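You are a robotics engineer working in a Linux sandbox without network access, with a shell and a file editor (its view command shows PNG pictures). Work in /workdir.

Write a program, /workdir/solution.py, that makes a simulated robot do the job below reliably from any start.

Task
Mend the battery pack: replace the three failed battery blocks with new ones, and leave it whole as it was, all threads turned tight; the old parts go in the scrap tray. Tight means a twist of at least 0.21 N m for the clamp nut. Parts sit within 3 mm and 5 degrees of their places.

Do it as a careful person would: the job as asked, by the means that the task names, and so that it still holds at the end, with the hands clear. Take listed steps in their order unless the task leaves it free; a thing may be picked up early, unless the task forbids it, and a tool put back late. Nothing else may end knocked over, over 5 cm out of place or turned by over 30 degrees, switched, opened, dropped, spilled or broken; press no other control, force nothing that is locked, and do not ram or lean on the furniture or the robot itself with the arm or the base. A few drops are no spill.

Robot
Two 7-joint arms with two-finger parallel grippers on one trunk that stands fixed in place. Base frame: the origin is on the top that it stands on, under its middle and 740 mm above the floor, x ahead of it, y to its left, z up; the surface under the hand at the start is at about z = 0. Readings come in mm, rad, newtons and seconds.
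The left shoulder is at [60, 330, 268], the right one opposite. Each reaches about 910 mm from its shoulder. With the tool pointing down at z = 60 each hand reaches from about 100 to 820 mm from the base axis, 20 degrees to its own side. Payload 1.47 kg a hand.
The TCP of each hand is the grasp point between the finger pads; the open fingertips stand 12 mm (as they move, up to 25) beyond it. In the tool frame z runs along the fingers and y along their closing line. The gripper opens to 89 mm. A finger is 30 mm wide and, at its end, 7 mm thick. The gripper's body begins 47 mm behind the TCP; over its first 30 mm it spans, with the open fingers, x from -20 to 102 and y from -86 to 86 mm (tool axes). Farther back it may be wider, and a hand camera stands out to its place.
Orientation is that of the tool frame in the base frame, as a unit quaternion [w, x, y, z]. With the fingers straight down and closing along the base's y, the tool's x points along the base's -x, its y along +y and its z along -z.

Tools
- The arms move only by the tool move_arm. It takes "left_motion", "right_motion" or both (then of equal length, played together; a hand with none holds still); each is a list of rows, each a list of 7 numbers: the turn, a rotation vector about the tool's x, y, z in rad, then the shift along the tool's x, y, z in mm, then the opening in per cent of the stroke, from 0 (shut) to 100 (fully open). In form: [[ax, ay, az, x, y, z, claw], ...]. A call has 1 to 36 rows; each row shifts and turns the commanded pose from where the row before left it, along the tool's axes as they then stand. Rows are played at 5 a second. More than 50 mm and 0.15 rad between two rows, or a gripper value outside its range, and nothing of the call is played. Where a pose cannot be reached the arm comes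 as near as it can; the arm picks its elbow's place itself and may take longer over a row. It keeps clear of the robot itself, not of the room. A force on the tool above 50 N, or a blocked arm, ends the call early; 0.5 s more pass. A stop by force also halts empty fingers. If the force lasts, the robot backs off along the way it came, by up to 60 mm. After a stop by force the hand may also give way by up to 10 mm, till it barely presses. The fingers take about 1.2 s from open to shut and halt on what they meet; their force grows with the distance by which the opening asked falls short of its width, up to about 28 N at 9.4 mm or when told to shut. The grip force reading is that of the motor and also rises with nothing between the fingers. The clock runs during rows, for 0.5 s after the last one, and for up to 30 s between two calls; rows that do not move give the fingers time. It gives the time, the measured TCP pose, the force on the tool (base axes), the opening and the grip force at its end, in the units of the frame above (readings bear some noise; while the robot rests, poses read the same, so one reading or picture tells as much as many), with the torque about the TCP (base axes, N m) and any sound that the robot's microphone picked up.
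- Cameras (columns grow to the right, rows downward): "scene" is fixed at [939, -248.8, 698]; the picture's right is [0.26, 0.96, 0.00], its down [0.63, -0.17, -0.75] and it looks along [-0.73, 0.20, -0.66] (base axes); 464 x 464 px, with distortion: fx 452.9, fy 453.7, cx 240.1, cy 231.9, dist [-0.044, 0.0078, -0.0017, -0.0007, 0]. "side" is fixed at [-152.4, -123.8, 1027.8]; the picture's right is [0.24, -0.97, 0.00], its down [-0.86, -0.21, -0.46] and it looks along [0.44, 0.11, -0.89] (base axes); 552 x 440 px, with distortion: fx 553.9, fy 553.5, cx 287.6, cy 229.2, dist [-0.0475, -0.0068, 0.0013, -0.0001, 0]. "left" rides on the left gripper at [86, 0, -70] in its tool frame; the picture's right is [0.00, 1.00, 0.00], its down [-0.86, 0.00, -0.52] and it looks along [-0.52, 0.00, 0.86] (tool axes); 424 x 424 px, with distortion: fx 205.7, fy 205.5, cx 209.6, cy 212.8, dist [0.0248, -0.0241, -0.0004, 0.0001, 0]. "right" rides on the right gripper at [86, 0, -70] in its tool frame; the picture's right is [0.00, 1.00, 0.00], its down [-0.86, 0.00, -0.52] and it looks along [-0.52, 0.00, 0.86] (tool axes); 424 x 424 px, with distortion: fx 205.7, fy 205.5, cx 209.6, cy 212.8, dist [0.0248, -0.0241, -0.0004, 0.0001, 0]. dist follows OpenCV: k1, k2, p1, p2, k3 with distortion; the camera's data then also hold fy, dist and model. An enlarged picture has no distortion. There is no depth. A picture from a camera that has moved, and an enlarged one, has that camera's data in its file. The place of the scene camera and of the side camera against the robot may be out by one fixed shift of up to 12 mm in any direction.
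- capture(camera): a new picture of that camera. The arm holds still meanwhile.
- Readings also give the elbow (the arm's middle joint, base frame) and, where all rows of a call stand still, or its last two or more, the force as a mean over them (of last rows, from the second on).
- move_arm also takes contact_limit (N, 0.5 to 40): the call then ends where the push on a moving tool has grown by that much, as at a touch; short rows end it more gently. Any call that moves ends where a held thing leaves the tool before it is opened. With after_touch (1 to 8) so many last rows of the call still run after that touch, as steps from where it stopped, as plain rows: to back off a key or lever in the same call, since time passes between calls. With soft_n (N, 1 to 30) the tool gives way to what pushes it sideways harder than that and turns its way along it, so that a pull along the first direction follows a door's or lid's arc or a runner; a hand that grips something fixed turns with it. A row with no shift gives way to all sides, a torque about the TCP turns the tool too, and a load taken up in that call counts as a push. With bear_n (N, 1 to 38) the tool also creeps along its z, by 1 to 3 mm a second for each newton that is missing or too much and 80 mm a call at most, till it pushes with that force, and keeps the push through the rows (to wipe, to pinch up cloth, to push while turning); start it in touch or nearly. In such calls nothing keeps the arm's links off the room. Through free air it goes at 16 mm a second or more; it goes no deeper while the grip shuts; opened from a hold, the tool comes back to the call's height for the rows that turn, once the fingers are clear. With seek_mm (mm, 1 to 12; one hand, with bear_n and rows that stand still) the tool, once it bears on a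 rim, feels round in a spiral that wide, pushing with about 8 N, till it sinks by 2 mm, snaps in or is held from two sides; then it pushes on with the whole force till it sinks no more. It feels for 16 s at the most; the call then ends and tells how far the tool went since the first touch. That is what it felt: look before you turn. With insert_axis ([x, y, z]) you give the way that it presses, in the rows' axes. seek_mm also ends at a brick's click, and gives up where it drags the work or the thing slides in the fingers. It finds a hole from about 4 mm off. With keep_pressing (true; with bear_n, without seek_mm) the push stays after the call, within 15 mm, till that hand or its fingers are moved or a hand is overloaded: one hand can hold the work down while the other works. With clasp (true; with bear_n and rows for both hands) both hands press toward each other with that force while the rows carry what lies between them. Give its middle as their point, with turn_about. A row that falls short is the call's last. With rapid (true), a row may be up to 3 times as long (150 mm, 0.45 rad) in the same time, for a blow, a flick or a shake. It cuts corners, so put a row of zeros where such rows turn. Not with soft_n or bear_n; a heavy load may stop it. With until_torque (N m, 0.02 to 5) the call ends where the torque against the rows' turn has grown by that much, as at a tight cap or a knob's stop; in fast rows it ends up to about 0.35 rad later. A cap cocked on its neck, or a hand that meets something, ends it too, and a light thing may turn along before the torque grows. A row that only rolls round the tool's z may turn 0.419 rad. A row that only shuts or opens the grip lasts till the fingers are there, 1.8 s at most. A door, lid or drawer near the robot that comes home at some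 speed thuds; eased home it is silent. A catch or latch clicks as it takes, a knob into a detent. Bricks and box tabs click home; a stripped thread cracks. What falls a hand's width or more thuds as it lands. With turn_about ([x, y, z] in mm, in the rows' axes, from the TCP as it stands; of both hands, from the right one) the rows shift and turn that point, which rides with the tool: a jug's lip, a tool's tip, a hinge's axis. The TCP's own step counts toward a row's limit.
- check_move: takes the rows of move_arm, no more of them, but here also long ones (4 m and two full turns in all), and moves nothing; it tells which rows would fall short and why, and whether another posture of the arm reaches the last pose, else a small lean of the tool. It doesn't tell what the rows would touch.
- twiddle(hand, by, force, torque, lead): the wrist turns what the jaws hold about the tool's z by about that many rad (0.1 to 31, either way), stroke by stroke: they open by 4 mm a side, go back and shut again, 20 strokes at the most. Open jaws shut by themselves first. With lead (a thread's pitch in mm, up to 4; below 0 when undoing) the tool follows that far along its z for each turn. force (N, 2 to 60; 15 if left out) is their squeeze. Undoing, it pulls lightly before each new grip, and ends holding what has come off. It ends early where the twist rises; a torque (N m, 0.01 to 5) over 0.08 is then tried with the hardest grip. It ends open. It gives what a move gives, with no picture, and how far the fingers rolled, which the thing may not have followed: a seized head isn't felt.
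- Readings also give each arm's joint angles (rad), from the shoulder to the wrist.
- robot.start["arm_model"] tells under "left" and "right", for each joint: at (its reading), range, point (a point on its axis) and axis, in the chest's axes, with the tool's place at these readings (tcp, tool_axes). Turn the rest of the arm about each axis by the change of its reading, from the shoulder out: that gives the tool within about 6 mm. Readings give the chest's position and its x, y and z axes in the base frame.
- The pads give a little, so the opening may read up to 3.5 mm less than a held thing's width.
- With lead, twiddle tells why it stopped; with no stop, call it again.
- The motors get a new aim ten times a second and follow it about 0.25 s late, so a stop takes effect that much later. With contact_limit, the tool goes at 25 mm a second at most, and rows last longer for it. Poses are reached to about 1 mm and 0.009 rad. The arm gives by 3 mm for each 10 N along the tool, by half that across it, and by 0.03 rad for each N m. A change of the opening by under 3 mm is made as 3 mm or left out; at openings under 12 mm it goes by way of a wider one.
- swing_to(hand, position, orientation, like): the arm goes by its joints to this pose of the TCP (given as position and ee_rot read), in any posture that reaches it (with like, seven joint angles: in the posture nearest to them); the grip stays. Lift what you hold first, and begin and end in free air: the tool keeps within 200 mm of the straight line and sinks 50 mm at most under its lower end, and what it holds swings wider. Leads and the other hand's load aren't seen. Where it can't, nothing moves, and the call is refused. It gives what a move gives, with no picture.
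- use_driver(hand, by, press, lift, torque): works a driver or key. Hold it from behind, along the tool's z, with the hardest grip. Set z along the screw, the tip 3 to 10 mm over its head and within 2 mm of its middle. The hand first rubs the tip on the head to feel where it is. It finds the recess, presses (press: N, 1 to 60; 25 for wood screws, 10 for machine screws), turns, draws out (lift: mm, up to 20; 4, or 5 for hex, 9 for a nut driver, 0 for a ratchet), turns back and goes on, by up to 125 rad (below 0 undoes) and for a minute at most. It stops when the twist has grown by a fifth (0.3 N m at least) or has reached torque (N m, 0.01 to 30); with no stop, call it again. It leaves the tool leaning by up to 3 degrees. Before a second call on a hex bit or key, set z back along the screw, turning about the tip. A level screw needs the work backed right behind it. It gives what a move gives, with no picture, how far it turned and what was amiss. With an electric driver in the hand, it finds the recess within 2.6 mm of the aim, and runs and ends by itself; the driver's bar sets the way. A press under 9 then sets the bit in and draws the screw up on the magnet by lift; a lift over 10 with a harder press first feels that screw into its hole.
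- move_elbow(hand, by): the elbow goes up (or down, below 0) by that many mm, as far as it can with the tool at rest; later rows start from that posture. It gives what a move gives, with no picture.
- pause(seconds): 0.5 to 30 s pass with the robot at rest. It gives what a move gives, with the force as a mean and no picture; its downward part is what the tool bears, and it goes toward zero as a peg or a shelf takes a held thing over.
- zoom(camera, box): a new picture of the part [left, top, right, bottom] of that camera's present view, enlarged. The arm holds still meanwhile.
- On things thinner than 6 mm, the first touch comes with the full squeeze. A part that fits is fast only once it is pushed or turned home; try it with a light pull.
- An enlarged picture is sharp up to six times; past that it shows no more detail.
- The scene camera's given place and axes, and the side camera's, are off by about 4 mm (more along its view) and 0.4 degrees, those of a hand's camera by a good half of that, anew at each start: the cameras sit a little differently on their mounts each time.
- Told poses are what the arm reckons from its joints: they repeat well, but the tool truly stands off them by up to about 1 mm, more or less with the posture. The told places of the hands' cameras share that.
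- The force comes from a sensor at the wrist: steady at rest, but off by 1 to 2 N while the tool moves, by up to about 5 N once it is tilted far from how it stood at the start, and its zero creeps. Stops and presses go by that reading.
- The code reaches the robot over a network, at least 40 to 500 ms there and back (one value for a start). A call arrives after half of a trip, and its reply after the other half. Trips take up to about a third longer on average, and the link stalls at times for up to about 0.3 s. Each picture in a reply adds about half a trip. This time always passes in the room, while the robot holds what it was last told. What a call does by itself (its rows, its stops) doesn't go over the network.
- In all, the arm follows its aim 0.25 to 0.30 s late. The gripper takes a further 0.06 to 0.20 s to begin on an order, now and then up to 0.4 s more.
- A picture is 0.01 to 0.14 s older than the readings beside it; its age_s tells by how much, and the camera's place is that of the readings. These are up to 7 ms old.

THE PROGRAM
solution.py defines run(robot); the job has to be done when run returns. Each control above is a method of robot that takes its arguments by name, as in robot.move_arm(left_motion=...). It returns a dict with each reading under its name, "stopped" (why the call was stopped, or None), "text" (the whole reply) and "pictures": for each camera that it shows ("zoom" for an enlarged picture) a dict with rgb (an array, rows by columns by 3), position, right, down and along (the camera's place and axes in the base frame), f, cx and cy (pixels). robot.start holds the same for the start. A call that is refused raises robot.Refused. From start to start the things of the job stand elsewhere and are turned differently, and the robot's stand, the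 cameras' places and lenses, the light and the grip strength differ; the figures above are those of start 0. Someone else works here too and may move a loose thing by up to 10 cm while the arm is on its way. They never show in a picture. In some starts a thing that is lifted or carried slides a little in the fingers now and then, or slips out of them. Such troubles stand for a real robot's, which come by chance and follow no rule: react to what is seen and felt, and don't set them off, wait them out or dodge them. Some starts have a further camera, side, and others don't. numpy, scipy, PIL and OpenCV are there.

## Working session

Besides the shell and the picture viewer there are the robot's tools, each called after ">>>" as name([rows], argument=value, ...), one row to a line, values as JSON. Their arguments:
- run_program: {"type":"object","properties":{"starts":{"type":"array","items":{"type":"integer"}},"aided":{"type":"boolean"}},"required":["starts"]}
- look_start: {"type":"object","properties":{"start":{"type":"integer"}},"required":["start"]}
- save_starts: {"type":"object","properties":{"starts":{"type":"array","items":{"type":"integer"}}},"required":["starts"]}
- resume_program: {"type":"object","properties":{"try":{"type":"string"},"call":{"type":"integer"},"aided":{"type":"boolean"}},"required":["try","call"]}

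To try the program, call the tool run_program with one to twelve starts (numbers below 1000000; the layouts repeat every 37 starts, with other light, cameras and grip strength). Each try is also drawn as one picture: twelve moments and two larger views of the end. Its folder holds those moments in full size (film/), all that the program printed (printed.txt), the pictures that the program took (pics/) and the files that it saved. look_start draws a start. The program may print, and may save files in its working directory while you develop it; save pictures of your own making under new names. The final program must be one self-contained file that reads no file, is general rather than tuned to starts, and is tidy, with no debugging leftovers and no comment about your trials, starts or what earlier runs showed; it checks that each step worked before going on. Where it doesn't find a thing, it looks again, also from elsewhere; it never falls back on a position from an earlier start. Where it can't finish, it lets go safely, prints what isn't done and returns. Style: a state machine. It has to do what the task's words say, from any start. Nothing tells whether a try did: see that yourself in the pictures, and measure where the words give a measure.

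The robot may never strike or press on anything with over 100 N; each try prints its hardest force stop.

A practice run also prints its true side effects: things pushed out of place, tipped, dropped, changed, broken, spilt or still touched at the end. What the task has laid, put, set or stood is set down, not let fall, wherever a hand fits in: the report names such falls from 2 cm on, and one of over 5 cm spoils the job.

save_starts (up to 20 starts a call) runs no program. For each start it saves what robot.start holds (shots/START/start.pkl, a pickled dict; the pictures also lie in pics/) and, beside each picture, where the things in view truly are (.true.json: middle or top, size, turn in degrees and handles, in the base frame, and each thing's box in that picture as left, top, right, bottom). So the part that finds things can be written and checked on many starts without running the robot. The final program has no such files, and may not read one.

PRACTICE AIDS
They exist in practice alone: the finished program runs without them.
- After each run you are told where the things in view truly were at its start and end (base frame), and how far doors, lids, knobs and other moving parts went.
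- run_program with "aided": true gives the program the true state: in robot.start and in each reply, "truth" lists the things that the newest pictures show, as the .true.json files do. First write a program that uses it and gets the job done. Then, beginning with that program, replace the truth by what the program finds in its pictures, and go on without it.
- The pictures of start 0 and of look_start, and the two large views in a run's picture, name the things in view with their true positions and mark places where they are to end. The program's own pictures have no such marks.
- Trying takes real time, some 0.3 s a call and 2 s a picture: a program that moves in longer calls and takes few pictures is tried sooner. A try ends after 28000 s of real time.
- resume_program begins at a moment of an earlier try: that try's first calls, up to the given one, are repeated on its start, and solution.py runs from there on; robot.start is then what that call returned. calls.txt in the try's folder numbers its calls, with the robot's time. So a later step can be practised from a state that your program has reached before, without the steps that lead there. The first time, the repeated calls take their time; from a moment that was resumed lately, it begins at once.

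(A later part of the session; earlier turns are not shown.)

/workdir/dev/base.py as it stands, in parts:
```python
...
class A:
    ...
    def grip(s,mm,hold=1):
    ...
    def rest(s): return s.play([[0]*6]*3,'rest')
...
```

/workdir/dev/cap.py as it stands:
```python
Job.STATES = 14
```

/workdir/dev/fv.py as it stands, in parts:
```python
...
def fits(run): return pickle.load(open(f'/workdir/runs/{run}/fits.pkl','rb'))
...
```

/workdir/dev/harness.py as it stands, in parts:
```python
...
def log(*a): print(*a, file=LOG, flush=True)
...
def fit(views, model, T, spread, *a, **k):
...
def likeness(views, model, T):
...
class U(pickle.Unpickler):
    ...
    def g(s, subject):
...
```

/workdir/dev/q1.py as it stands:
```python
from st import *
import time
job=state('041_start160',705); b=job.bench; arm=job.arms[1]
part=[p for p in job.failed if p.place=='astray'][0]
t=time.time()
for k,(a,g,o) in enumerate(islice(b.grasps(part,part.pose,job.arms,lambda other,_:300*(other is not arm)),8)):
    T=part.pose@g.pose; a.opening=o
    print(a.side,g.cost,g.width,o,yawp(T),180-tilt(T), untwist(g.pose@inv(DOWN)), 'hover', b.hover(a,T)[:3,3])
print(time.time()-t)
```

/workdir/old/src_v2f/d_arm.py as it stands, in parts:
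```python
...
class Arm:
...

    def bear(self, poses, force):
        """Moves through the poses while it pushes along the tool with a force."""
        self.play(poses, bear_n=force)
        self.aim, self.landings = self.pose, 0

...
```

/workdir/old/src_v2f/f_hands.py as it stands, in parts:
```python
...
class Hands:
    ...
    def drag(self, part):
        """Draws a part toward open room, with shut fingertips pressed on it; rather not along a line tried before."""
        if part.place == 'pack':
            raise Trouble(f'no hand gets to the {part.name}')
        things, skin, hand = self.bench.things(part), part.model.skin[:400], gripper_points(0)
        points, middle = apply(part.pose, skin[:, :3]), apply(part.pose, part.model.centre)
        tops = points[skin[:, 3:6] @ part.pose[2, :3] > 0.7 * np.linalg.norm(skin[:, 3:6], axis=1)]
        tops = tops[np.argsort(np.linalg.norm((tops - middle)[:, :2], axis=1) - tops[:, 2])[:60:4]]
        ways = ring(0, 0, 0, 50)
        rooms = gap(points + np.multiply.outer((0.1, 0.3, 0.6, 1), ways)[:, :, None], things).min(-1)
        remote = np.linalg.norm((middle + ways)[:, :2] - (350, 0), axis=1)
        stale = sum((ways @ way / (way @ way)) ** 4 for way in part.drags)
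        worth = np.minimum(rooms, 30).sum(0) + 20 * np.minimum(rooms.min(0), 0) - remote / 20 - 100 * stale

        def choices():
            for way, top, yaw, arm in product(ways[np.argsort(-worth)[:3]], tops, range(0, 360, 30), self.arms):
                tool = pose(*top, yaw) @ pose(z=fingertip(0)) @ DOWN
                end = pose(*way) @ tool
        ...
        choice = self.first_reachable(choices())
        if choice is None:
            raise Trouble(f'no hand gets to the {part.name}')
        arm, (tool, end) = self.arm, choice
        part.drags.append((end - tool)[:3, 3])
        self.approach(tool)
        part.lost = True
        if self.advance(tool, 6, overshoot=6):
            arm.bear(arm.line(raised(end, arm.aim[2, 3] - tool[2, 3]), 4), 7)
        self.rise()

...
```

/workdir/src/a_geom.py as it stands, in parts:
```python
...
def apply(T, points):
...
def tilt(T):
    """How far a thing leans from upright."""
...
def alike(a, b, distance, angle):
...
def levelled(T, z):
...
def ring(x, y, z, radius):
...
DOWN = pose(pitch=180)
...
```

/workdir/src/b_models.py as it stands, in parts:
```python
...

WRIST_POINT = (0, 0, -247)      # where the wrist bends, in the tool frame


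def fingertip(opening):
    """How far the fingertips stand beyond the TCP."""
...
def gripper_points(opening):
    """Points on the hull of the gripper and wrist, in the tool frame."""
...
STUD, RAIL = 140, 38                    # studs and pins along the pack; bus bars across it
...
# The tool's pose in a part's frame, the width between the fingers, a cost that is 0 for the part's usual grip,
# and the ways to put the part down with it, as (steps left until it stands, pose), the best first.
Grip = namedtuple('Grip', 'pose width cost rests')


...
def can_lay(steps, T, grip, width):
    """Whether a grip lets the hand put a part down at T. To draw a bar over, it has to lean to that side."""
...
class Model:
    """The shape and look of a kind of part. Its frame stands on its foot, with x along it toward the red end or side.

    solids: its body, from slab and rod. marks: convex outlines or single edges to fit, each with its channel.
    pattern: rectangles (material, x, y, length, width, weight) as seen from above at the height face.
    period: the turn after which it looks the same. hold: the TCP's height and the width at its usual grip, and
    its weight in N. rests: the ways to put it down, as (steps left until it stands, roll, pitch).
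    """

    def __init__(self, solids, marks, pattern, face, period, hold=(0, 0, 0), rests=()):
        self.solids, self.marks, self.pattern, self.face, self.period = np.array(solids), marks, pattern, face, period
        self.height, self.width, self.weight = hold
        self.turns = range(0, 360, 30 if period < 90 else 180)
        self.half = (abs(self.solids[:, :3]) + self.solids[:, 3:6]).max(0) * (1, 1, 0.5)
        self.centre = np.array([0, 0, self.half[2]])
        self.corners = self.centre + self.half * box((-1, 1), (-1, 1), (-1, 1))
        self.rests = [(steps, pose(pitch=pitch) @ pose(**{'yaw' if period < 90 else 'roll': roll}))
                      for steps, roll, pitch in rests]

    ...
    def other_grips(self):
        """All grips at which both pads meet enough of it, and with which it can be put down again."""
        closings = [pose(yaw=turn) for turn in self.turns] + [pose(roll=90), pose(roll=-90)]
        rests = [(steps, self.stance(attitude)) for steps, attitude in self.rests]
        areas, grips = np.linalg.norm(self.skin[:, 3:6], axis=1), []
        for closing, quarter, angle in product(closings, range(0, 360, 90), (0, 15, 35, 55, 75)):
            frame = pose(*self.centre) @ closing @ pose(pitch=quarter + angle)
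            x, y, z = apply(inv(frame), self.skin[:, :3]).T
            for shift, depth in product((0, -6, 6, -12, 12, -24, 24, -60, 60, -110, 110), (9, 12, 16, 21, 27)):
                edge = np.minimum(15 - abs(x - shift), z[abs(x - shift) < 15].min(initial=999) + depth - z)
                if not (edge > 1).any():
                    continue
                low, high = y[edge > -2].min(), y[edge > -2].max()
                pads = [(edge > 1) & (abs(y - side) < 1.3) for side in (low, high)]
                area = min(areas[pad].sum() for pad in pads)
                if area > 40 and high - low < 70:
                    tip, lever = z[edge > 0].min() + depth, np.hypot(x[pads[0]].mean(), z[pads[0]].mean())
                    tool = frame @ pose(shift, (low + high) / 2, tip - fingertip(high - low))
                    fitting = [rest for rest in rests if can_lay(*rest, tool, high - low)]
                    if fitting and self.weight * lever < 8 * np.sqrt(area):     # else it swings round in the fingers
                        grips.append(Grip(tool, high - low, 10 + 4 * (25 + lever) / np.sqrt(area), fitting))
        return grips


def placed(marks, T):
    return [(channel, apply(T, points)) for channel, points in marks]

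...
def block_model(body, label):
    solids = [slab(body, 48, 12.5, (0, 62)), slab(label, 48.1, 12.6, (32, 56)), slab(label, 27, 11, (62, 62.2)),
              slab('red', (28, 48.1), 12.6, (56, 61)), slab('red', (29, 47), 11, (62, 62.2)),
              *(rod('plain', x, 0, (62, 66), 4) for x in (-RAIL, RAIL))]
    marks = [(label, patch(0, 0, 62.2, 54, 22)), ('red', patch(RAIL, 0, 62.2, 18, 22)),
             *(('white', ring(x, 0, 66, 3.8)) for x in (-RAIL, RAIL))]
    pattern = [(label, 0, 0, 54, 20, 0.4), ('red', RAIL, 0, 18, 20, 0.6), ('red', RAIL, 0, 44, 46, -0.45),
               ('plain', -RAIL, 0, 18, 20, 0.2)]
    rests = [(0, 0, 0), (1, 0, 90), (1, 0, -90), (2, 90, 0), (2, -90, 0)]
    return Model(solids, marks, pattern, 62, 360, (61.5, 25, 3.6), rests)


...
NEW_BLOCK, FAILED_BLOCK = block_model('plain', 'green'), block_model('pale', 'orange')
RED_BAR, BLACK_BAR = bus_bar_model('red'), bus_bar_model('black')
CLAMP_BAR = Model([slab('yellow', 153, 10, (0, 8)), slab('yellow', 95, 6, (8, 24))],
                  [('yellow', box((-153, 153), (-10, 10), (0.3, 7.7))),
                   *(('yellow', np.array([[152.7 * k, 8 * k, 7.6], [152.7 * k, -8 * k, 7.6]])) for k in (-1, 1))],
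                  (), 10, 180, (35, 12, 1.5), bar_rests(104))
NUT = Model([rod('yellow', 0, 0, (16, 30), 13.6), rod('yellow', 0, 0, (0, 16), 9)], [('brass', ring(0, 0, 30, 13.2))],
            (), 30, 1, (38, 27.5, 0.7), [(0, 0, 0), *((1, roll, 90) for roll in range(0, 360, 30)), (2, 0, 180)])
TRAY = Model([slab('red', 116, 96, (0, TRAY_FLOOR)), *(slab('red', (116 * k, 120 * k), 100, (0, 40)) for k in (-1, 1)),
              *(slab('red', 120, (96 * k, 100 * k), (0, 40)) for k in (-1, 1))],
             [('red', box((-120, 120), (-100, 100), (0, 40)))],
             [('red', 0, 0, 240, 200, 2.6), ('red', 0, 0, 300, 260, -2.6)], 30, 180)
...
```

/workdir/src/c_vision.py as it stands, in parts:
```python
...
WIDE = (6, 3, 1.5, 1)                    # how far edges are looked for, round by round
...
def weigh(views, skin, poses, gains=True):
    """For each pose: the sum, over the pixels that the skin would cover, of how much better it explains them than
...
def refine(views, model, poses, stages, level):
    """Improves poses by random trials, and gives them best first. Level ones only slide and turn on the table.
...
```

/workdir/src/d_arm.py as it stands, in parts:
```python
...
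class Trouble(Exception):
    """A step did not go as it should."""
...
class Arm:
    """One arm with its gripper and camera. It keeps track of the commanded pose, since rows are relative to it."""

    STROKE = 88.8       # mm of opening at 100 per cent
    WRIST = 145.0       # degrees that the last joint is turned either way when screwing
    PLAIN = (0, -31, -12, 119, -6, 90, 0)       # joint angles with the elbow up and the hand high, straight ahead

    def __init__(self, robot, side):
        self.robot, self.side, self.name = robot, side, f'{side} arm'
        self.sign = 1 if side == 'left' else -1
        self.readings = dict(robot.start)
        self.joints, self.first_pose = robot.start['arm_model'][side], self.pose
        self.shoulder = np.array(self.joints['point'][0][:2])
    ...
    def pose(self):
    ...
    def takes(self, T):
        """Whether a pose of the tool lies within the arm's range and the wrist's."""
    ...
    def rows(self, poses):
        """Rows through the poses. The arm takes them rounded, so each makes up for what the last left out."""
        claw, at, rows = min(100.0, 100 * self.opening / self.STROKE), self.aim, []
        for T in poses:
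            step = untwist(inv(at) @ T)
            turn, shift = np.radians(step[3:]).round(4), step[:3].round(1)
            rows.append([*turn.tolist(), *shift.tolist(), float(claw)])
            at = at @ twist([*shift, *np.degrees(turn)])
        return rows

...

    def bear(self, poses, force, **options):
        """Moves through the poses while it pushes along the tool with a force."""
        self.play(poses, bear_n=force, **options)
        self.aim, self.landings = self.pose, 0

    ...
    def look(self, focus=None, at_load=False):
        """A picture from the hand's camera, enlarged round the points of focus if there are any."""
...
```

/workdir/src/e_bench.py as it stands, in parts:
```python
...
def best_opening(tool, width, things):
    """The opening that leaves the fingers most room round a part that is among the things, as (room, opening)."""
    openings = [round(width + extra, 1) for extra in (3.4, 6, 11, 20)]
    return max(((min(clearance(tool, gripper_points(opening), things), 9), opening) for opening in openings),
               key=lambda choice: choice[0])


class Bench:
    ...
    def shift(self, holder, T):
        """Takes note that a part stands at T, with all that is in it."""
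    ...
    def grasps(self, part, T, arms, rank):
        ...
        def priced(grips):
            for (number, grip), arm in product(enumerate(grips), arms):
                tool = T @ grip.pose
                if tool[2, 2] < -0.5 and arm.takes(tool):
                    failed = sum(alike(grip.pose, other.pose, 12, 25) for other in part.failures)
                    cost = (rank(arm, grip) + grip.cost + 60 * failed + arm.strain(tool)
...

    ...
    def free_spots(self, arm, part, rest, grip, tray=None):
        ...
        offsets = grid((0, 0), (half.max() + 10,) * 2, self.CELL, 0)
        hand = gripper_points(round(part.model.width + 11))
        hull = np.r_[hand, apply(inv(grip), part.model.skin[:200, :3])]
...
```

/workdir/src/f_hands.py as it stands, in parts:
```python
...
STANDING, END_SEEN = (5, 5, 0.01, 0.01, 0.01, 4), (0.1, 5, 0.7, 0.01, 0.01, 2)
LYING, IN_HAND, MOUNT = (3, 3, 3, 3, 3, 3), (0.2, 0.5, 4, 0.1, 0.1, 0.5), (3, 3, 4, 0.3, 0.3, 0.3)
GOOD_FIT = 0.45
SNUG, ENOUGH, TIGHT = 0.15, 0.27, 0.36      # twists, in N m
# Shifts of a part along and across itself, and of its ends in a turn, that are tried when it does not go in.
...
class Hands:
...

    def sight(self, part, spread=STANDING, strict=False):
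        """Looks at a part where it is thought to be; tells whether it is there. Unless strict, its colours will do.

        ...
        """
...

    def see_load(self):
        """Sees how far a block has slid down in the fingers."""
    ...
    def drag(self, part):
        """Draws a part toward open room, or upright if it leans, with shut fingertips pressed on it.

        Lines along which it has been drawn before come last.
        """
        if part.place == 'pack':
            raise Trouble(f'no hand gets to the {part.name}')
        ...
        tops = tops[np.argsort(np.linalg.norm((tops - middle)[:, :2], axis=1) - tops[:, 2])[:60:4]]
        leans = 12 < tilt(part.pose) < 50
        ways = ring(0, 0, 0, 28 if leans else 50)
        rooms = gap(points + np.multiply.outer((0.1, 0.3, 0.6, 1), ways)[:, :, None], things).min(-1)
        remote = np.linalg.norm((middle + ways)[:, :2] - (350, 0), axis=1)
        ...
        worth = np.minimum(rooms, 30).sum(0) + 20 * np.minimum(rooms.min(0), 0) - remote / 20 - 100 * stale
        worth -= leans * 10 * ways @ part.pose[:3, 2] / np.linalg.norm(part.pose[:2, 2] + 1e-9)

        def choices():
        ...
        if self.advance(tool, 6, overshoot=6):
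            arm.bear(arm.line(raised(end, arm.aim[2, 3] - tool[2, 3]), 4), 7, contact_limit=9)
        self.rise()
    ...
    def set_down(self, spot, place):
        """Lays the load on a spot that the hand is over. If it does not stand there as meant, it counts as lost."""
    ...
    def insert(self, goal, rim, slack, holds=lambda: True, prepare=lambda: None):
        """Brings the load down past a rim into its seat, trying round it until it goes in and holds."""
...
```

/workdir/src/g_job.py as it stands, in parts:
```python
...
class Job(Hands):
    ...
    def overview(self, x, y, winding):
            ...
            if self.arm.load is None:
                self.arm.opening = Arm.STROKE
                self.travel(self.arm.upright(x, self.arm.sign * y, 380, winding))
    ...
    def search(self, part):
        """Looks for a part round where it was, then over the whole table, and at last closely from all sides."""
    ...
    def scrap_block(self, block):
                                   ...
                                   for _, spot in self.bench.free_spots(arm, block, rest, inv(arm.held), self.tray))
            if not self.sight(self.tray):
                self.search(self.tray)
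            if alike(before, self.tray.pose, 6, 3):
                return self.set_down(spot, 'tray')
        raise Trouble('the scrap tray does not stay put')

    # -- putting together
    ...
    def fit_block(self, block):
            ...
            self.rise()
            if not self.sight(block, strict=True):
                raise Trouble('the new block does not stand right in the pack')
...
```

```bash
cd /workdir; python - <<'E'
import sys; sys.path.insert(0,'dev'); from ed import *
sub(F,"arm.aim[2, 3] - tool[2, 3]), 4), 7, contact_limit=9)","arm.aim[2, 3] - tool[2, 3]), 4), 7)")
sub(D,"def bear(self, poses, force, **options):","def bear(self, poses, force):")
sub(D,"bear_n=force, **options)","bear_n=force)")
E
cp -r src /tmp/src_G; python build.py --dev --resume runs/041_start160/state_705.pkl --stop fit_block --extra dev/cap.py; echo "Job.STATES = 6" > dev/cap.py;  python build.py --dev --resume runs/041_start160/state_705.pkl --stop fit_block --extra dev/cap.py
```

```text
2136 lines
2136 lines
```

>>> resume_program(try="041_start160", call=705, aided=true)

```text
start 160: the program ran to its end; ended at 1454 s after 99 calls; force stops 0; side effects: bp failed was dropped, not set down; failed battery block was let fall 10 cm into its place; picture: runs/043_start160/film.png
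truly, at the start (base frame, mm): battery block middle [195.0, 310.0, 33.0], turned -27.0 degrees; battery block middle [315.0, 103.0, 39.0], turned -90.0 degrees; battery block middle [86.0, 124.0, 33.0], turned -156.0 degrees; battery block middle [315.0, 19.0, 39.0], turned -90.0 degrees; battery block middle [315.0, -23.0, 39.0], turned -90.0 degrees; battery block middle [380.0, 272.0, 33.0], turned -78.0 degrees; clamp bar middle [315.0, 40.0, 80.0], turned -90.0 degrees; red bus bar middle [353.0, 40.0, 84.0], turned -90.0 degrees; black bus bar middle [277.0, 40.0, 84.0], turned -90.0 degrees; clamp nut middle [315.0, 180.0, 91.0], turned -90.0 degrees; clamp nut middle [315.0, -100.0, 91.0], turned -90.0 degrees; failed battery block middle [315.0, 145.0, 39.0], turned -90.0 degrees; failed battery block middle [315.0, 61.0, 39.0], turned -90.0 degrees; failed battery block middle [315.0, -65.0, 39.0], turned -90.0 degrees; scrap tray top [295.0, -290.0, 4.0], turned -90.0 degrees; leaflet middle [587.0, 102.0, 133.0], turned -87.0 degrees
truly, at the end (base frame, mm): battery block middle [195.0, 310.0, 33.0], turned -27.0 degrees; battery block middle [315.0, 103.0, 39.0], turned -90.0 degrees; battery block middle [86.0, 124.0, 33.0], turned -156.0 degrees; battery block middle [315.0, 19.0, 39.0], turned -90.0 degrees; battery block middle [315.0, -23.0, 39.0], turned -90.0 degrees; battery block middle [380.0, 272.0, 33.0], turned -78.0 degrees; clamp bar middle [195.0, 9.0, 12.0], turned 90.0 degrees; red bus bar middle [231.0, 486.0, 12.0], turned -30.0 degrees; black bus bar middle [436.0, -5.0, 12.0], turned -90.0 degrees; clamp nut middle [446.0, 455.0, 15.0], turned -169.0 degrees; clamp nut middle [485.0, -189.0, 15.0], turned -130.0 degrees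; failed battery block middle [315.0, 145.0, 39.0], turned -90.0 degrees; failed battery block middle [315.0, 61.0, 39.0], turned -90.0 degrees; failed battery block middle [314.0, -71.0, 51.0], turned -90.0 degrees; scrap tray top [295.0, -290.0, 4.0], turned -90.0 degrees; scrap tray middle [295.0, -290.0, 20.0], turned -90.0 degrees
Not done: scrap block (failed block), scrap block (failed block), scrap block (failed block), fit block (new block), fit block (new block), fit block (new block), fit bar (red bus bar), fit bar (black bus bar), fit bar (clamp bar), start nut (clamp nut), start nut (clamp nut), tighten nut (clamp nut), tighten nut (clamp nut)
clock 1453 calls 804
```

```bash
cd /workdir; grep "drag/\|SETTLE\|GRIP\|TROUBLE\|REFUSED" runs/043_start160/log.txt | cut -c1-200 | head -20
```

```text
710 1288.4 l drag/advance n3 [4] p[314.3, -71.3, 106.2] y0.1 j-117 F[0.  0.4 0.9] T0.02 w0.0 stopped in row 3 (left hand): touch
711 1290.6 l drag/bear n7 [7] p[339.6, -56.6, 102.4] y0.1 j-120 F[0.1 0.  0.1] T0.01 w0.0
   SETTLE failed block astray [315.21 -58.41  20.34   0.02] tilt 21 err[-0.87 -0.17  0.17] dyaw0.0 tilt21
742 1347.1 l drag/advance n3 [4] p[315.9, -71.2, 106.4] y0.1 j-116 F[0.1 0.6 1.4] T0.03 w0.0 stopped in row 3 (left hand): touch
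743 1349.3 l drag/bear n7 [7] p[291.5, -57.2, 100.7] y-0.0 j-116 F[ 0.2 -0.1  0.1] T0.0 w0.0
   SETTLE failed block astray [313.56 -58.62  20.13   0.01] tilt 21 err[-0.5   0.8   0.03] dyaw0.0 tilt21
775 1405.8 l drag/advance n3 [4] p[313.9, -71.2, 106.3] y-0.0 j-117 F[-0.1 -0.1  0.7] T0.02 w0.0 stopped in row 3 (left hand): touch
776 1408.1 l drag/bear n7 [7] p[314.3, -46.2, 109.6] y-0.3 j-121 F[-2.7 -1.2  9.4] T-0.02 w0.0
   SETTLE failed block astray [313.83 -59.33  20.1   -0.01] tilt 20 err[-0.25  0.36  0.1 ] dyaw-0.0 tilt20
```

```bash
cd /workdir; python - <<'E'
import sys; sys.path.insert(0,'dev'); from ed import *
sub(F,'''        """Draws a part toward open room, or upright if it leans, with shut fingertips pressed on it.

        Lines along which it has been drawn before come last.
        """
''','''        """Draws a part toward open room, with shut fingertips pressed on it; rather not along a line tried before."""
''')
sub(F,"""        leans = 12 < tilt(part.pose) < 50
        ways = ring(0, 0, 0, 28 if leans else 50)
""","""        ways = ring(0, 0, 0, 50)
""")
sub(F,"""        worth -= leans * 10 * ways @ part.pose[:3, 2] / np.linalg.norm(part.pose[:2, 2] + 1e-9)
""","")
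sub(B,"""# and the ways to put the part down with it, as (steps left until it stands, pose), the best first.
Grip = namedtuple('Grip', 'pose width cost rests')
""","""# the ways to put the part down with it, as (steps left until it stands, pose), the best first, and a vector
# whose upward share may not exceed 1, or the part's weight swings it round in the fingers.
Grip = namedtuple('Grip', 'pose width cost rests swing', defaults=[(0, 0, 0)])
""")
cut(B,"                    tip, lever = z[edge > 0]","        return grips","""                    tip, lever = z[edge > 0].min() + depth, np.array([x[pads[0]].mean(), 0, z[pads[0]].mean()])
                    tool = frame @ pose(shift, (low + high) / 2, tip - fingertip(high - low))
                    swing = frame[:3, :3] @ np.cross(lever, (0, 1, 0)) * self.weight / (8 * np.sqrt(area))
                    fitting = [rest for rest in rests if abs(swing @ rest[1][2, :3]) < 1
                               and can_lay(*rest, tool, high - low)]
                    cost = 10 + 4 * (25 + np.linalg.norm(lever)) / np.sqrt(area) + 150 * (np.linalg.norm(swing) > 1)
                    if fitting and np.linalg.norm(swing) < 2:
                        grips.append(Grip(tool, high - low, cost, fitting, swing))
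""")
sub(E,"if tool[2, 2] < -0.5 and arm.takes(tool):","if tool[2, 2] < -0.5 and arm.takes(tool) and abs(T[2, :3] @ grip.swing) < 1:")
E
cd dev; cat >> q1.py <<'E'
for m in (FAILED_BLOCK,RED_BAR,CLAMP_BAR,NUT): t=time.time(); print(len(m.other_grips), sum(g.cost>150 for g in m.other_grips), time.time()-t)
E
python q1.py
```

```text
2.6200146675109863
1642 666 0.0004420280456542969
876 12 0.7501459121704102
582 8 0.6887900829315186
3716 0 2.198202133178711
```

```bash
cd /workdir; cp /tmp/src_G/b_models.py src/b_models.py; python - <<'E'
import sys; sys.path.insert(0,'dev'); from ed import *
sub(E,"if tool[2, 2] < -0.5 and arm.takes(tool) and abs(T[2, :3] @ grip.swing) < 1:","if tool[2, 2] < -0.5 and arm.takes(tool):")
sub(B,"""    its weight in N. rests: the ways to put it down, as (steps left until it stands, roll, pitch).
""","""    its weight in N. rests: the ways to put it down, as (steps left until it stands, roll, pitch).
    studs: the height and the span of two studs on its top, by which it can be taken where no other grip fits.
""")
sub(B,"hold=(0, 0, 0), rests=()):","hold=(0, 0, 0), rests=(), studs=None):")
sub(B,"""        self.height, self.width, self.weight = hold
""","""        (self.height, self.width, self.weight), self.studs = hold, studs
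""")
sub(B,"""                        grips.append(Grip(tool, high - low, 10 + 4 * (25 + lever) / np.sqrt(area), fitting))
        return grips
""","""                        grips.append(Grip(tool, high - low, 10 + 4 * (25 + lever) / np.sqrt(area), fitting))
        for turn in (90, 270) if self.studs else ():
            height, span = self.studs
            grips.append(Grip(pose(z=height + fingertip(span), yaw=turn) @ DOWN, span, 200, rests[:1]))
        return grips
""")
sub(B,"360, (61.5, 25, 3.6), rests)","360, (61.5, 25, 3.6), rests, (62.3, 2 * RAIL + 8))")
sub(A,"""WRIST_POINT = (0, 0, -247)      # where the wrist bends, in the tool frame
""","""WRIST_POINT = (0, 0, -247)      # where the wrist bends, in the tool frame
STROKE = 88.8                   # the opening at 100 per cent
""")
sub(D,"    STROKE = 88.8       # mm of opening at 100 per cent\n","")
sub(D,"self.STROKE","STROKE")
sub(G,"Arm.STROKE","STROKE",n=0)
sub(E,"openings = [round(width + extra, 1) for extra in (3.4, 6, 11, 20)]","openings = [min(round(width + extra, 1), STROKE) for extra in (3.4, 6, 11, 20)]")
sub(E,"hand = gripper_points(round(part.model.width + 11))","hand = gripper_points(round(min(arm.width + 11, STROKE) if arm.load else part.model.width + 11))")
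E
cd dev; python q1.py; cd ..; echo "Job.STATES = 8" > dev/cap.py;  python build.py --dev --resume runs/041_start160/state_705.pkl --stop fit_block --extra dev/cap.py
```

```text
right 200 84 104 [313.63 -85.63  91.37  89.97] 21.42592116090927 [ 0.    0.   76.12  0.    0.   90.  ] hover [313.61 -85.63 103.37]
right 200 84 104 [313.63 -85.63  91.37 -90.03] 21.42592116090927 [  0.     0.    76.12  -0.    -0.   -90.  ] hover [313.61 -85.63 103.37]
left 200 84 104 [313.63 -85.63  91.37  89.97] 21.42592116090927 [ 0.    0.   76.12  0.    0.   90.  ] hover [313.61 -85.63 103.37]
left 200 84 104 [313.63 -85.63  91.37 -90.03] 21.42592116090927 [  0.     0.    76.12  -0.    -0.   -90.  ] hover [313.61 -85.63 103.37]
2.455565929412842
978 2 0.00012493133544921875
864 0 0.6422209739685059
574 0 0.5921955108642578
3716 0 1.846228837966919
2135 lines
Traceback (most recent call last):
  File "<stdin>", line 20, in <module>
  File "/workdir/dev/ed.py", line 2, in sub
    s=open(f).read(); assert s.count(a)>=1,(f,a); assert n!=1 or s.count(a)==1,(f,a,s.count(a)); open(f,'w').write(s.replace(a,b))
                             ^^^^^^^^^^^^^
AssertionError: ('src/a_geom.py', 'WRIST_POINT = (0, 0, -247)      # where the wrist bends, in the tool frame\n')
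```

>>> resume_program(try="041_start160", call=705, aided=true)

```text
start 160: the program ran to its end; ended at 1424 s after 97 calls; force stops 0; side effects: none; picture: runs/044_start160/film.png
truly, at the start (base frame, mm): battery block middle [195.0, 310.0, 33.0], turned -27.0 degrees; battery block middle [315.0, 103.0, 39.0], turned -90.0 degrees; battery block middle [86.0, 124.0, 33.0], turned -156.0 degrees; battery block middle [315.0, 19.0, 39.0], turned -90.0 degrees; battery block middle [315.0, -23.0, 39.0], turned -90.0 degrees; battery block middle [380.0, 272.0, 33.0], turned -78.0 degrees; clamp bar middle [315.0, 40.0, 80.0], turned -90.0 degrees; red bus bar middle [353.0, 40.0, 84.0], turned -90.0 degrees; black bus bar middle [277.0, 40.0, 84.0], turned -90.0 degrees; clamp nut middle [315.0, 180.0, 91.0], turned -90.0 degrees; clamp nut middle [315.0, -100.0, 91.0], turned -90.0 degrees; failed battery block middle [315.0, 145.0, 39.0], turned -90.0 degrees; failed battery block middle [315.0, 61.0, 39.0], turned -90.0 degrees; failed battery block middle [315.0, -65.0, 39.0], turned -90.0 degrees; scrap tray top [295.0, -290.0, 4.0], turned -90.0 degrees; leaflet middle [587.0, 102.0, 133.0], turned -87.0 degrees
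truly, at the end (base frame, mm): battery block middle [195.0, 310.0, 33.0], turned -27.0 degrees; battery block middle [315.0, 103.0, 39.0], turned -90.0 degrees; battery block middle [86.0, 124.0, 33.0], turned -156.0 degrees; battery block middle [315.0, 19.0, 39.0], turned -90.0 degrees; battery block middle [315.0, -23.0, 39.0], turned -90.0 degrees; battery block middle [380.0, 272.0, 33.0], turned -78.0 degrees; clamp bar middle [195.0, 9.0, 12.0], turned 90.0 degrees; red bus bar middle [231.0, 486.0, 12.0], turned -30.0 degrees; black bus bar middle [436.0, -5.0, 12.0], turned -90.0 degrees; clamp nut middle [446.0, 455.0, 15.0], turned -169.0 degrees; clamp nut middle [485.0, -189.0, 15.0], turned -130.0 degrees; failed battery block middle [315.0, 145.0, 39.0], turned -90.0 degrees; failed battery block middle [315.0, 61.0, 39.0], turned -90.0 degrees; failed battery block middle [466.0, -283.0, 13.0], turned -30.0 degrees; scrap tray top [288.0, -336.0, 4.0], turned -82.0 degrees; scrap tray middle [288.0, -336.0, 20.0], turned -82.0 degrees
SCRAP_BLOCK: the failed block slipped out of the fingers
SCRAP_BLOCK: the failed block slipped out of the fingers
SCRAP_BLOCK: the failed block met something on its way down
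Not done: scrap block (failed block), scrap block (failed block), scrap block (failed block), fit block (new block), fit block (new block), fit block (new block), fit bar (red bus bar), fit bar (black bus bar), fit bar (clamp bar), start nut (clamp nut), start nut (clamp nut), tighten nut (clamp nut), tighten nut (clamp nut)
clock 1423 calls 802
```

```bash
cd /workdir; grep -v "orbit\|look_round\|check_others\|POSTURE" runs/044_start160/log.txt | cut -c1-220 | head -36
```

```text
=== scrap_block failed block call 705 t 0
   GRIP right failed block astray cost200 width84.0 open104 steps0 tool[313.63 -85.63  91.37  89.97] lean21 wind314
707 1277.1 r travel/fly n6  p[313.6, -86.1, 103.9] y90.0 j94 F[-0.2  0.6  0.2] T-0.01 w88.9
   LIKE close_in/sight v[1] FAILED_BLOCK at[313.7  -69.88  51.23] tilt21 match0.82 gain0.53 err[-0.3   0.12  0.23] dyaw0.0 tilt21
709 1278.9 r close_in/advance n2 [4] p[313.7, -85.8, 91.3] y90.1 j92 F[ 0.2  0.5 -0.1] T0.01 w88.9
   LIKE close_in/sight v[2] FAILED_BLOCK at[313.7  -69.88  51.23] tilt21 match0.81 gain0.47 err[-0.3   0.12  0.23] dyaw0.0 tilt21
711 1281.4 r squeeze/set_fingers n1  p[314.0, -86.0, 91.6] y90.0 j92 F[0.2 0.4 0.7] T0.05 w84.0
712 1285.4 r pick/feel n10 [18] p[313.6, -85.4, 169.8] y90.0 j105 F[-0.2  0.5 -3.8] T0.0 w84.0
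714 1287.7 r travel/fly n6  p[342.7, -190.6, 191.7] y90.4 j108 F[-0.9  1.  -0.5] T-0.01 w29.0 heard: thud stopped in row 5 (right hand): the held thing left the tool; the commanded pose is now the measured one
!!! TROUBLE scrap_block the failed block slipped out of the fingers
=== recover  call 714 t 1288
715 1289.3 r recover/set_fingers n1  p[342.9, -190.6, 191.8] y90.2 j108 F[-0.3  0.8 -0.4] T-0.01 w31.8
=== search failed block call 715 t 1289
717 1291.7 r travel/fly n6  p[343.0, -187.1, 299.6] y72.9 j128 F[-0.3  0.2 -0.8] T0.0 w88.9
720 1295.9 r travel/fly n13  p[343.0, -186.4, 299.8] y163.0 j47 F[-0.6  0.6 -0.3] T-0.01 w88.9
723 1300.1 r travel/fly n13  p[342.8, -186.4, 300.6] y-107.4 j-34 F[-0.3  0.6 -0.2] T0.0 w88.9
726 1304.3 r travel/fly n13  p[343.2, -186.8, 300.1] y-17.2 j-113 F[-0.6  0.6 -0.6] T0.0 w88.9
   LIKE search/seek v[3, 4, 5, 6] FAILED_BLOCK at[ 245.74 -174.32   24.72] tilt102 match0.72 gain0.65 err[ 3.74 -2.32 11.72] dyaw62.8 tilt90
   LIKE search/seek v[3, 4, 5, 6] FAILED_BLOCK at[ 244.52 -174.06   22.58] tilt95 match0.73 gain0.68 err[ 2.52 -2.06  9.58] dyaw38.7 tilt90
   LIKE search/seek v[3, 4, 5, 6] FAILED_BLOCK at[ 244.21 -174.49   22.18] tilt93 match0.73 gain0.68 err[ 2.21 -2.49  9.18] dyaw21.0 tilt90
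730 1309.8 r travel/fly n6  p[245.2, -133.6, 211.1] y2.6 j-133 F[-0.6  1.2 -0.1] T0.0 w88.9
733 1314.0 r travel/fly n13  p[247.1, -124.6, 210.7] y-86.3 j-54 F[-0.5  0.6 -0.2] T0.01 w88.9
736 1318.6 r travel/fly n15  p[293.6, -177.4, 209.9] y169.1 j26 F[-0.6  0.6 -0.4] T0.0 w88.9
740 1324.0 r travel/fly n12  p[292.8, -194.0, 210.4] y76.1 j117 F[-0.5  0.6 -0.1] T0.0 w88.9
   LIKE search/seek v[7, 8, 9, 10] FAILED_BLOCK at[ 244.47 -173.46   15.55] tilt98 match0.85 gain0.79 err[ 2.47 -1.46  2.55] dyaw89.7 tilt90
   FIT run/search v7 FAILED_BLOCK q0.52 d[-0.   -1.31  1.23 -2.97  0.22 -0.89] err[-0.47 -0.07 -0.  ] dyaw75.2 tilt90  
   SETTLE failed block astray [ 274.7  -180.31   12.6  -102.53] tilt 90 err[ 0.71 -0.22 -0.4 ] dyaw-86.5 tilt90
=== scrap_block failed block call 741 t 1324
   GRIP right failed block astray cost19 width62.2 open82.2 steps2 tool[ 248.91 -155.44   32.65   75.82] lean15 wind327
745 1331.0 r travel/fly n5  p[248.0, -155.4, 99.3] y75.8 j147 F[-0.7  0.9 -0.3] T0.04 w81.9
   LIKE close_in/sight v[11] FAILED_BLOCK at[ 242.71 -172.22   12.6 ] tilt90 match0.89 gain0.85 err[ 0.71 -0.22 -0.4 ] dyaw-86.5 tilt90
747 1332.4 r advance/fly n1  p[248.4, -155.6, 99.4] y75.6 j147 F[-0.6  1.  -0.4] T0.04 w81.9
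748 1335.8 r close_in/advance n9 [4] p[248.2, -154.8, 32.7] y75.6 j156 F[-0.9  0.9  0. ] T0.05 w81.9
   LIKE close_in/sight v[12] FAILED_BLOCK at[ 242.71 -172.22   12.6 ] tilt90 match0.90 gain0.81 err[ 0.71 -0.22 -0.4 ] dyaw-86.5 tilt90
750 1338.6 r squeeze/set_fingers n1  p[248.6, -155.0, 32.9] y76.0 j156 F[-0.7  0.8  0.1] T0.05 w61.9
751 1340.9 r pick/feel n12 [18] p[248.3, -155.6, 65.3] y76.1 j150 F[-1.1  0.6 -0.9] T0.05 w14.3 stopped in row 5 (right hand): the held thing left the tool; the commanded pose is now the measured one
```

```bash
cd /workdir; grep -v "orbit\|look_round\|check_others\|POSTURE\| travel/fly n1[0-9]  p.*w88" runs/044_start160/log.txt | cut -c1-220 | sed -n '30,80p'; grep -n "WRIST_POINT = " src/*.py
```

```text
751 1340.9 r pick/feel n12 [18] p[248.3, -155.6, 65.3] y76.1 j150 F[-1.1  0.6 -0.9] T0.05 w14.3 stopped in row 5 (right hand): the held thing left the tool; the commanded pose is now the measured one
!!! TROUBLE scrap_block the failed block slipped out of the fingers
=== recover  call 751 t 1341
752 1342.3 r recover/set_fingers n1  p[248.4, -155.7, 65.1] y76.1 j150 F[-0.8  0.7 -0.7] T0.03 w17.8
753 1344.0 r rise/fly n4  p[248.1, -155.6, 113.1] y76.1 j146 F[-1.1  0.6 -0.7] T0.04 w17.8
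=== search failed block call 753 t 1344
756 1347.9 r travel/fly n7  p[265.3, -153.4, 299.7] y74.0 j143 F[-0.9  0.7 -0.2] T-0.01 w88.5
   LIKE search/seek v[13, 14, 15, 16] FAILED_BLOCK at[ 244.81 -171.52   21.79] tilt94 match0.73 gain0.68 err[ 1.81 -0.52  8.79] dyaw-60.4 tilt90
   LIKE search/seek v[13, 14, 15, 16] FAILED_BLOCK at[ 245.4  -171.08   24.69] tilt106 match0.71 gain0.66 err[ 2.4  -0.08 11.69] dyaw15.9 tilt90
   LIKE search/seek v[13, 14, 15, 16] FAILED_BLOCK at[ 244.51 -171.62   21.96] tilt93 match0.73 gain0.68 err[ 1.51 -0.62  8.96] dyaw-72.0 tilt90
770 1367.1 r travel/fly n5  p[236.9, -126.8, 210.3] y-8.0 j-112 F[-0.2  0.6 -0.2] T-0.01 w88.5
   LIKE search/seek v[17, 18, 19, 20] FAILED_BLOCK at[ 243.66 -171.39   13.32] tilt88 match0.86 gain0.83 err[ 0.66 -0.39  0.32] dyaw28.3 tilt90
   FIT run/search v17 FAILED_BLOCK q0.39 d[-2.44 -0.8   0.94  0.02  0.3  -3.63] err[ 0.21  0.4  -1.22] dyaw-89.5 tilt90  
   SETTLE failed block astray [ 276.18 -178.94   12.6  -100.53] tilt 90 err[ 0.72 -2.   -0.4 ] dyaw0.5 tilt90
=== scrap_block failed block call 780 t 1380
   GRIP right failed block astray cost17 width62.2 open82.2 steps2 tool[ 247.74 -161.54   29.34   79.64] lean0 wind322
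783 1385.8 r travel/fly n5  p[247.8, -161.6, 95.6] y79.6 j133 F[-0.7  0.3 -0.1] T-0.01 w82.2
   LIKE close_in/sight v[21] FAILED_BLOCK at[ 243.72 -173.     12.6 ] tilt90 match0.87 gain0.82 err[ 0.72 -2.   -0.4 ] dyaw0.5 tilt90
785 1389.7 r close_in/advance n9 [4] p[247.6, -161.8, 29.9] y79.6 j133 F[-1.   0.6 -0.5] T-0.01 w82.2
   LIKE close_in/sight v[22] FAILED_BLOCK at[ 243.72 -173.     12.6 ] tilt90 match0.87 gain0.77 err[ 0.72 -2.   -0.4 ] dyaw0.5 tilt90
787 1392.3 r squeeze/set_fingers n1  p[247.4, -161.8, 30.1] y79.4 j133 F[-1.   0.6  0.3] T0.04 w61.9
788 1397.0 r pick/feel n12 [18] p[247.6, -162.1, 124.9] y79.4 j132 F[-0.8  0.6 -3.6] T-0.01 w61.9
790 1399.3 r travel/fly n5  p[368.6, -246.0, 124.5] y89.5 j106 F[-0.9  0.6 -3.8] T-0.01 w61.9
   BRING_OVER [ 399.1  -257.31   16.6   -90.17] tilt 90
   FIT scrap_block/sight v23 TRAY q-0.00 d[ 1.15 -0.02 -0.   -0.   -0.   -0.93] err[ 6.85 44.02 -0.  ] dyaw-9.1 tilt0  
   FIT scrap_block/sight v23 TRAY q-0.00 d[ 0.04  0.   -0.   -0.   -0.   -0.02] err[ 3.49 44.7  -0.  ] dyaw-8.1 tilt0  
   LIKE scrap_block/sight v[23] TRAY at[ 296. -292.   20.] tilt0 match0.87 gain0.74 err[ 8. 44.  0.] dyaw-8.2 tilt0
792 1403.1 r set_down/advance n13 [4] p[368.0, -245.5, 70.2] y90.0 j105 F[-0.5  0.7 -2.7] T-0.01 w61.9 stopped in row 9 (right hand): touch
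793 1404.4 r advance/feel n6 [9] p[368.2, -245.4, 70.2] y90.0 j105 F[-0.9  0.9 -2.5] T-0.01 w61.9 stopped in row 2 (right hand): touch
!!! TROUBLE scrap_block the failed block met something on its way down
=== recover  call 793 t 1404
794 1405.4 r recover/set_fingers n1  p[368.4, -245.3, 70.2] y90.0 j105 F[-1.1  0.8 -2.7] T-0.01 w61.9
795 1407.2 r rise/fly n5  p[366.9, -245.7, 123.7] y90.0 j105 F[-0.7  0.7 -3.8] T-0.01 w61.9
797 1410.3 r travel/fly n5  p[473.1, -276.1, 120.5] y60.1 j127 F[-0.4  1.  -3.4] T0.0 w61.9
   BRING_OVER [ 493.58 -301.5    12.6  -120.  ] tilt 90
798 1415.1 r set_down/advance n13 [4] p[472.5, -275.8, 30.0] y60.3 j127 F[-0.9  0.8 -2.3] T0.01 w61.9 stopped in row 13 (right hand): touch
799 1416.5 r let_go/set_fingers n1  p[472.5, -275.6, 29.9] y60.3 j127 F[-0.8  0.5 -0.6] T0.0 w82.2
800 1418.6 r rise/fly n6  p[472.2, -275.5, 96.5] y60.3 j127 F[-1.2  0.5 -0.2] T-0.01 w82.2
801 1419.6 r recover/set_fingers n1  p[472.1, -275.5, 96.2] y60.3 j127 F[-1.2  0.4 -0.3] T-0.01 w82.2
802 1423.4 r travel/fly n15  p[329.4, -499.9, 379.4] y27.7 j129 F[-0.6  0.6 -0.3] T-0.01 w82.2
src/b_models.py:5:WRIST_POINT = (0, 0, -247)      # where the wrist bends, in the tool frame
```

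```bash
cd /workdir; python - <<'E'
import glob,re
rows=[]
for f in sorted(glob.glob('runs/0[34]*/log.txt')):
    if f<'runs/036': continue
    by={}
    for l in open(f):
        m=re.search(r'(FIT|LIKE) scrap_block/sight v\[?(\d+)\]? TRAY (.*)',l)
        if m: by.setdefault(m[2],[]).append((m[1],m[3]))
    for v,ls in by.items():
        q=[float(re.search(r'q(-?[\d.]+)',x)[1]) for k,x in ls if k=='FIT']; like=[x for k,x in ls if k=='LIKE']
        err=re.search(r'err\[(.*?)\]',ls[-1][1]); 
        rows.append((f[5:-8],v,q,like and re.search(r'match\S+ gain\S+',like[0])[0],err and err[1]))
print(len(rows)); import numpy as np
print(np.histogram([max(r[2]) for r in rows],[-1,.2,.45,.6,.8,1.1]))
for r in rows:
    if max(r[2])<.5 or len(r[2])>1: print(r)
E
python dev/fv.py 2 1.5 044_start160:23
```

```text
130
(array([ 1,  6, 43, 48, 32]), array([-1.  ,  0.2 ,  0.45,  0.6 ,  0.8 ,  1.1 ]))
('037_start76', '40', [0.48], [], ' 0.38 -1.43 -0.  ')
('037_start84', '40', [0.45, 0.45], 'match0.99 gain0.98', ' 0.53 -1.67 -0.  ')
('037_start93', '40', [0.21, 0.21], 'match0.95 gain0.94', '-1.  0.  0.')
('038_start82', '40', [0.48], [], ' 0.07 -1.16 -0.  ')
('038_start83', '43', [0.46], [], '-2.72  2.03 -0.  ')
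('038_start85', '83', [0.45, 0.57], [], '-0.03 -1.56 -0.  ')
('038_start87', '37', [0.47], [], '-0.38 -0.36 -0.  ')
('038_start87', '40', [0.44, 0.45], 'match0.98 gain0.97', '-0.38 -0.36  0.  ')
('038_start88', '37', [0.45, 0.45], 'match0.97 gain0.97', '3. 0. 0.')
('039_start111', '37', [0.47], [], ' 0.63  1.29 -0.  ')
('039_start111', '43', [0.49], [], '-2.82  2.87 -0.  ')
('039_start112', '43', [0.45, 0.61], [], '-1.05 -0.08 -0.  ')
('039_start113', '40', [0.2, 0.2], 'match0.97 gain0.95', '-0.32  0.1   0.  ')
('039_start114', '40', [0.23, 0.23], 'match0.97 gain0.96', ' 0.89 -1.08 -0.  ')
('039_start116', '40', [0.45, 0.45], 'match0.98 gain0.97', ' 0.61 -0.31  0.  ')
('039_start127', '37', [0.49], [], ' 0.02  0.94 -0.  ')
('039_start81', '40', [0.45, 0.45], 'match0.99 gain0.98', ' 1. -2.  0.')
('040_start148', '72', [0.46], [], '-3.5  2.4 -0. ')
('040_start149', '37', [0.47], [], ' 0.22  0.65 -0.  ')
('040_start149', '43', [0.3, 0.53], [], ' 0.22  1.48 -0.  ')
('040_start151', '95', [0.45], [], ' 1.31 -1.46 -0.  ')
('040_start151', '98', [0.47], [], '-0.22 -1.57 -0.  ')
('040_start153', '40', [0.21, 0.21], 'match0.96 gain0.94', ' 1.13 -0.23  0.  ')
('040_start155', '37', [0.48], [], ' 2.2  -0.81 -0.  ')
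('040_start156', '37', [0.48], [], ' 0.49  0.8  -0.  ')
('040_start159', '37', [0.43, 0.43], 'match0.97 gain0.97', '-1.  0.  0.')
('040_start159', '40', [0.47], [], '-0.12 -0.19 -0.  ')
('041_start152', '62', [0.49], [], ' 1.53 -0.36  0.  ')
('041_start156', '37', [0.47], [], ' 0.34  0.39 -0.  ')
('041_start158', '91', [0.26, 0.46], [], '-0.13 -0.75 -0.  ')
('041_start162', '46', [0.42, 0.42], 'match0.92 gain0.91', '-1.  0.  0.')
('041_start162', '49', [0.47], [], '-0.62 -0.49 -0.  ')
('041_start163', '63', [0.46], [], ' 0.22  0.15 -0.  ')
('041_start167', '50', [0.45, 0.45], 'match0.79 gain0.78', '0.55 0.03 0.  ')
('044_start160', '23', [-0.0, -0.0], 'match0.87 gain0.74', ' 8. 44.  0.')
```

View /workdir/tmp/m.png

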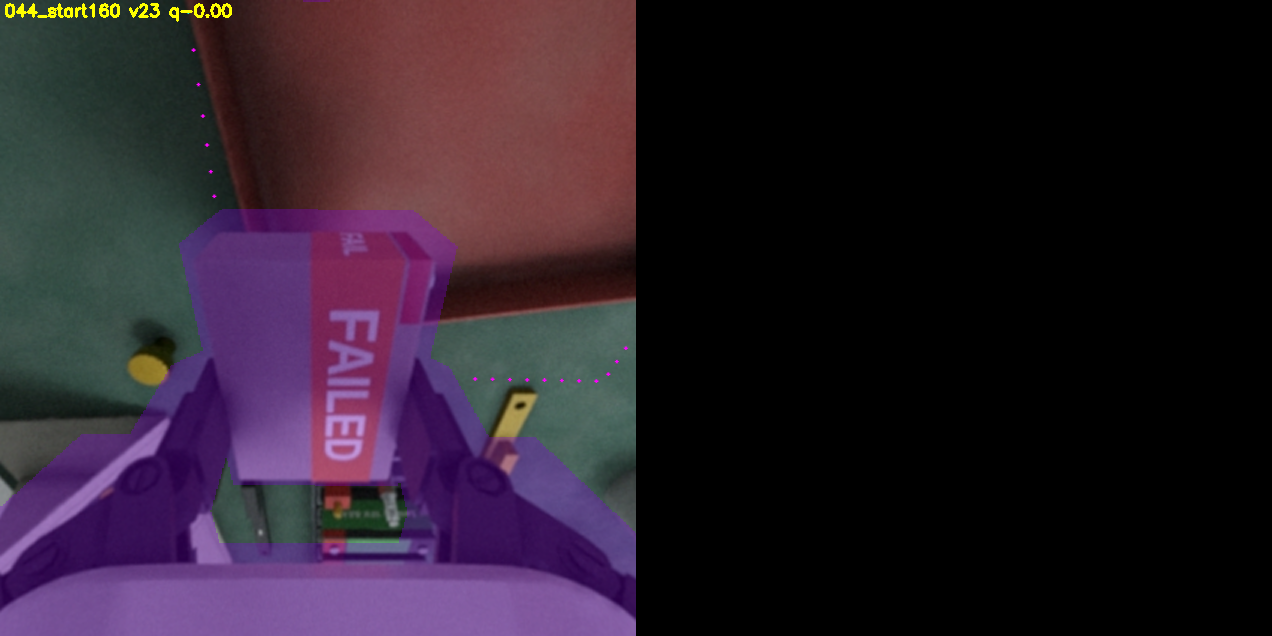

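```bash
cd /workdir; python - <<'E'
import sys; sys.path.insert(0,'dev'); from ed import *
sub(B,"""WRIST_POINT = (0, 0, -247)      # where the wrist bends, in the tool frame
""","""WRIST_POINT = (0, 0, -247)      # where the wrist bends, in the tool frame
STROKE = 88.8                   # the opening at 100 per cent
""")
sub(D,"    STROKE = 88.8       # mm of opening at 100 per cent\n","")
sub(D,"self.STROKE","STROKE")
sub(G,"Arm.STROKE","STROKE",n=0)
sub(E,"openings = [round(width + extra, 1) for extra in (3.4, 6, 11, 20)]","openings = [min(round(width + extra, 1), STROKE) for extra in (3.4, 6, 11, 20)]")
sub(E,"hand = gripper_points(round(part.model.width + 11))","hand = gripper_points(round(min((arm.width if arm.load else part.model.width) + 11, STROKE)))")
cut(F,"    def sight(","    def see_load",'''    def sight(self, part, spread=STANDING, demand=0.0):
        """Looks at a part where it is thought to be; tells whether it is there.

        Its pose is put right if it stands a little off, but in the pack it has to be in its seat.
        Where its outline does not fit well, but as well as demanded, its colours decide.
        """
        model, views = part.model, [self.look(apply(part.pose, part.model.corners * 1.1), part)]
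        nearby = refine(views, model, np.array([part.pose] * 4), ((4, 600, 8, 8), (2, 2000, 8, 2)), True)[0]
        guesses = [(part.pose, (2, 1.5, 1))] * (part.place == 'pack') + [(part.pose, WIDE), (nearby, WIDE)]
        best = 0.0
        for T, spans in guesses if part.place != 'astray' else ():
            T, _, quality = fit(views, model, T, spread, spans)
            if quality > GOOD_FIT:
                T = levelled(T, part.pose[2, 3])
                if part.place == 'pack':
                    part.lost = not alike(T, part.pose, 3, 360)
                elif not alike(T, part.pose, 1.2, 1):
                    self.bench.shift(part, T)
                return not part.lost
            best = max(best, quality * alike(T, part.pose, 6, 3))
        (here, area), (there, _) = (np.ravel(weigh(views, model.skin, T[None])) for T in (part.pose, nearby))
        part.lost = best < demand or likeness(views, model, part.pose)[0] < 0.5 or here + 0.06 * area < 0.78 * there
        return not part.lost

''')
sub(F,"GOOD_FIT = 0.45\n","GOOD_FIT, FAIR_FIT = 0.45, 0.15\n")
sub(G,"self.sight(block, strict=True)","self.sight(block, demand=GOOD_FIT)")
sub(G,"""            if not self.sight(self.tray):
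                self.search(self.tray)
            if alike(before, self.tray.pose, 6, 3):
                return self.set_down(spot, 'tray')
        raise Trouble('the scrap tray does not stay put')
""","""            if not self.sight(self.tray, demand=FAIR_FIT):
                self.search(self.tray)
            if alike(before, self.tray.pose, 6, 3):
                break
        else:
            raise Trouble('the scrap tray does not stay put')
        self.set_down(spot, 'tray')
        if not self.sight(self.tray, demand=FAIR_FIT) or not alike(before, self.tray.pose, 12, 5):
            block.place, block.lost = 'astray', True
""")
E
grep -n "strict\|STROKE" src/*.py dev/drop2.py dev/harness.py | cut -c1-150
```

```text
src/b_models.py:6:STROKE = 88.8                   # the opening at 100 per cent
src/d_arm.py:161:        claw, at, rows = min(100.0, 100 * self.opening / STROKE), self.aim, []
src/e_bench.py:44:    openings = [min(round(width + extra, 1), STROKE) for extra in (3.4, 6, 11, 20)]
src/e_bench.py:144:        hand = gripper_points(round(min((arm.width if arm.load else part.model.width) + 11, STROKE)))
src/g_job.py:103:                self.arm.opening = STROKE
src/g_job.py:137:        arm.opening, gauge = STROKE, gauge_model(*(bar.place == 'pack' for bar in self.bus_bars))
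src/g_job.py:193:            self.arm.opening = 0 if self.arm.load else STROKE
```

```bash
cd /workdir; rm -rf old/src_v2g; cp -r src old/src_v2g; python build.py --dev
```

```text
2140 lines
```

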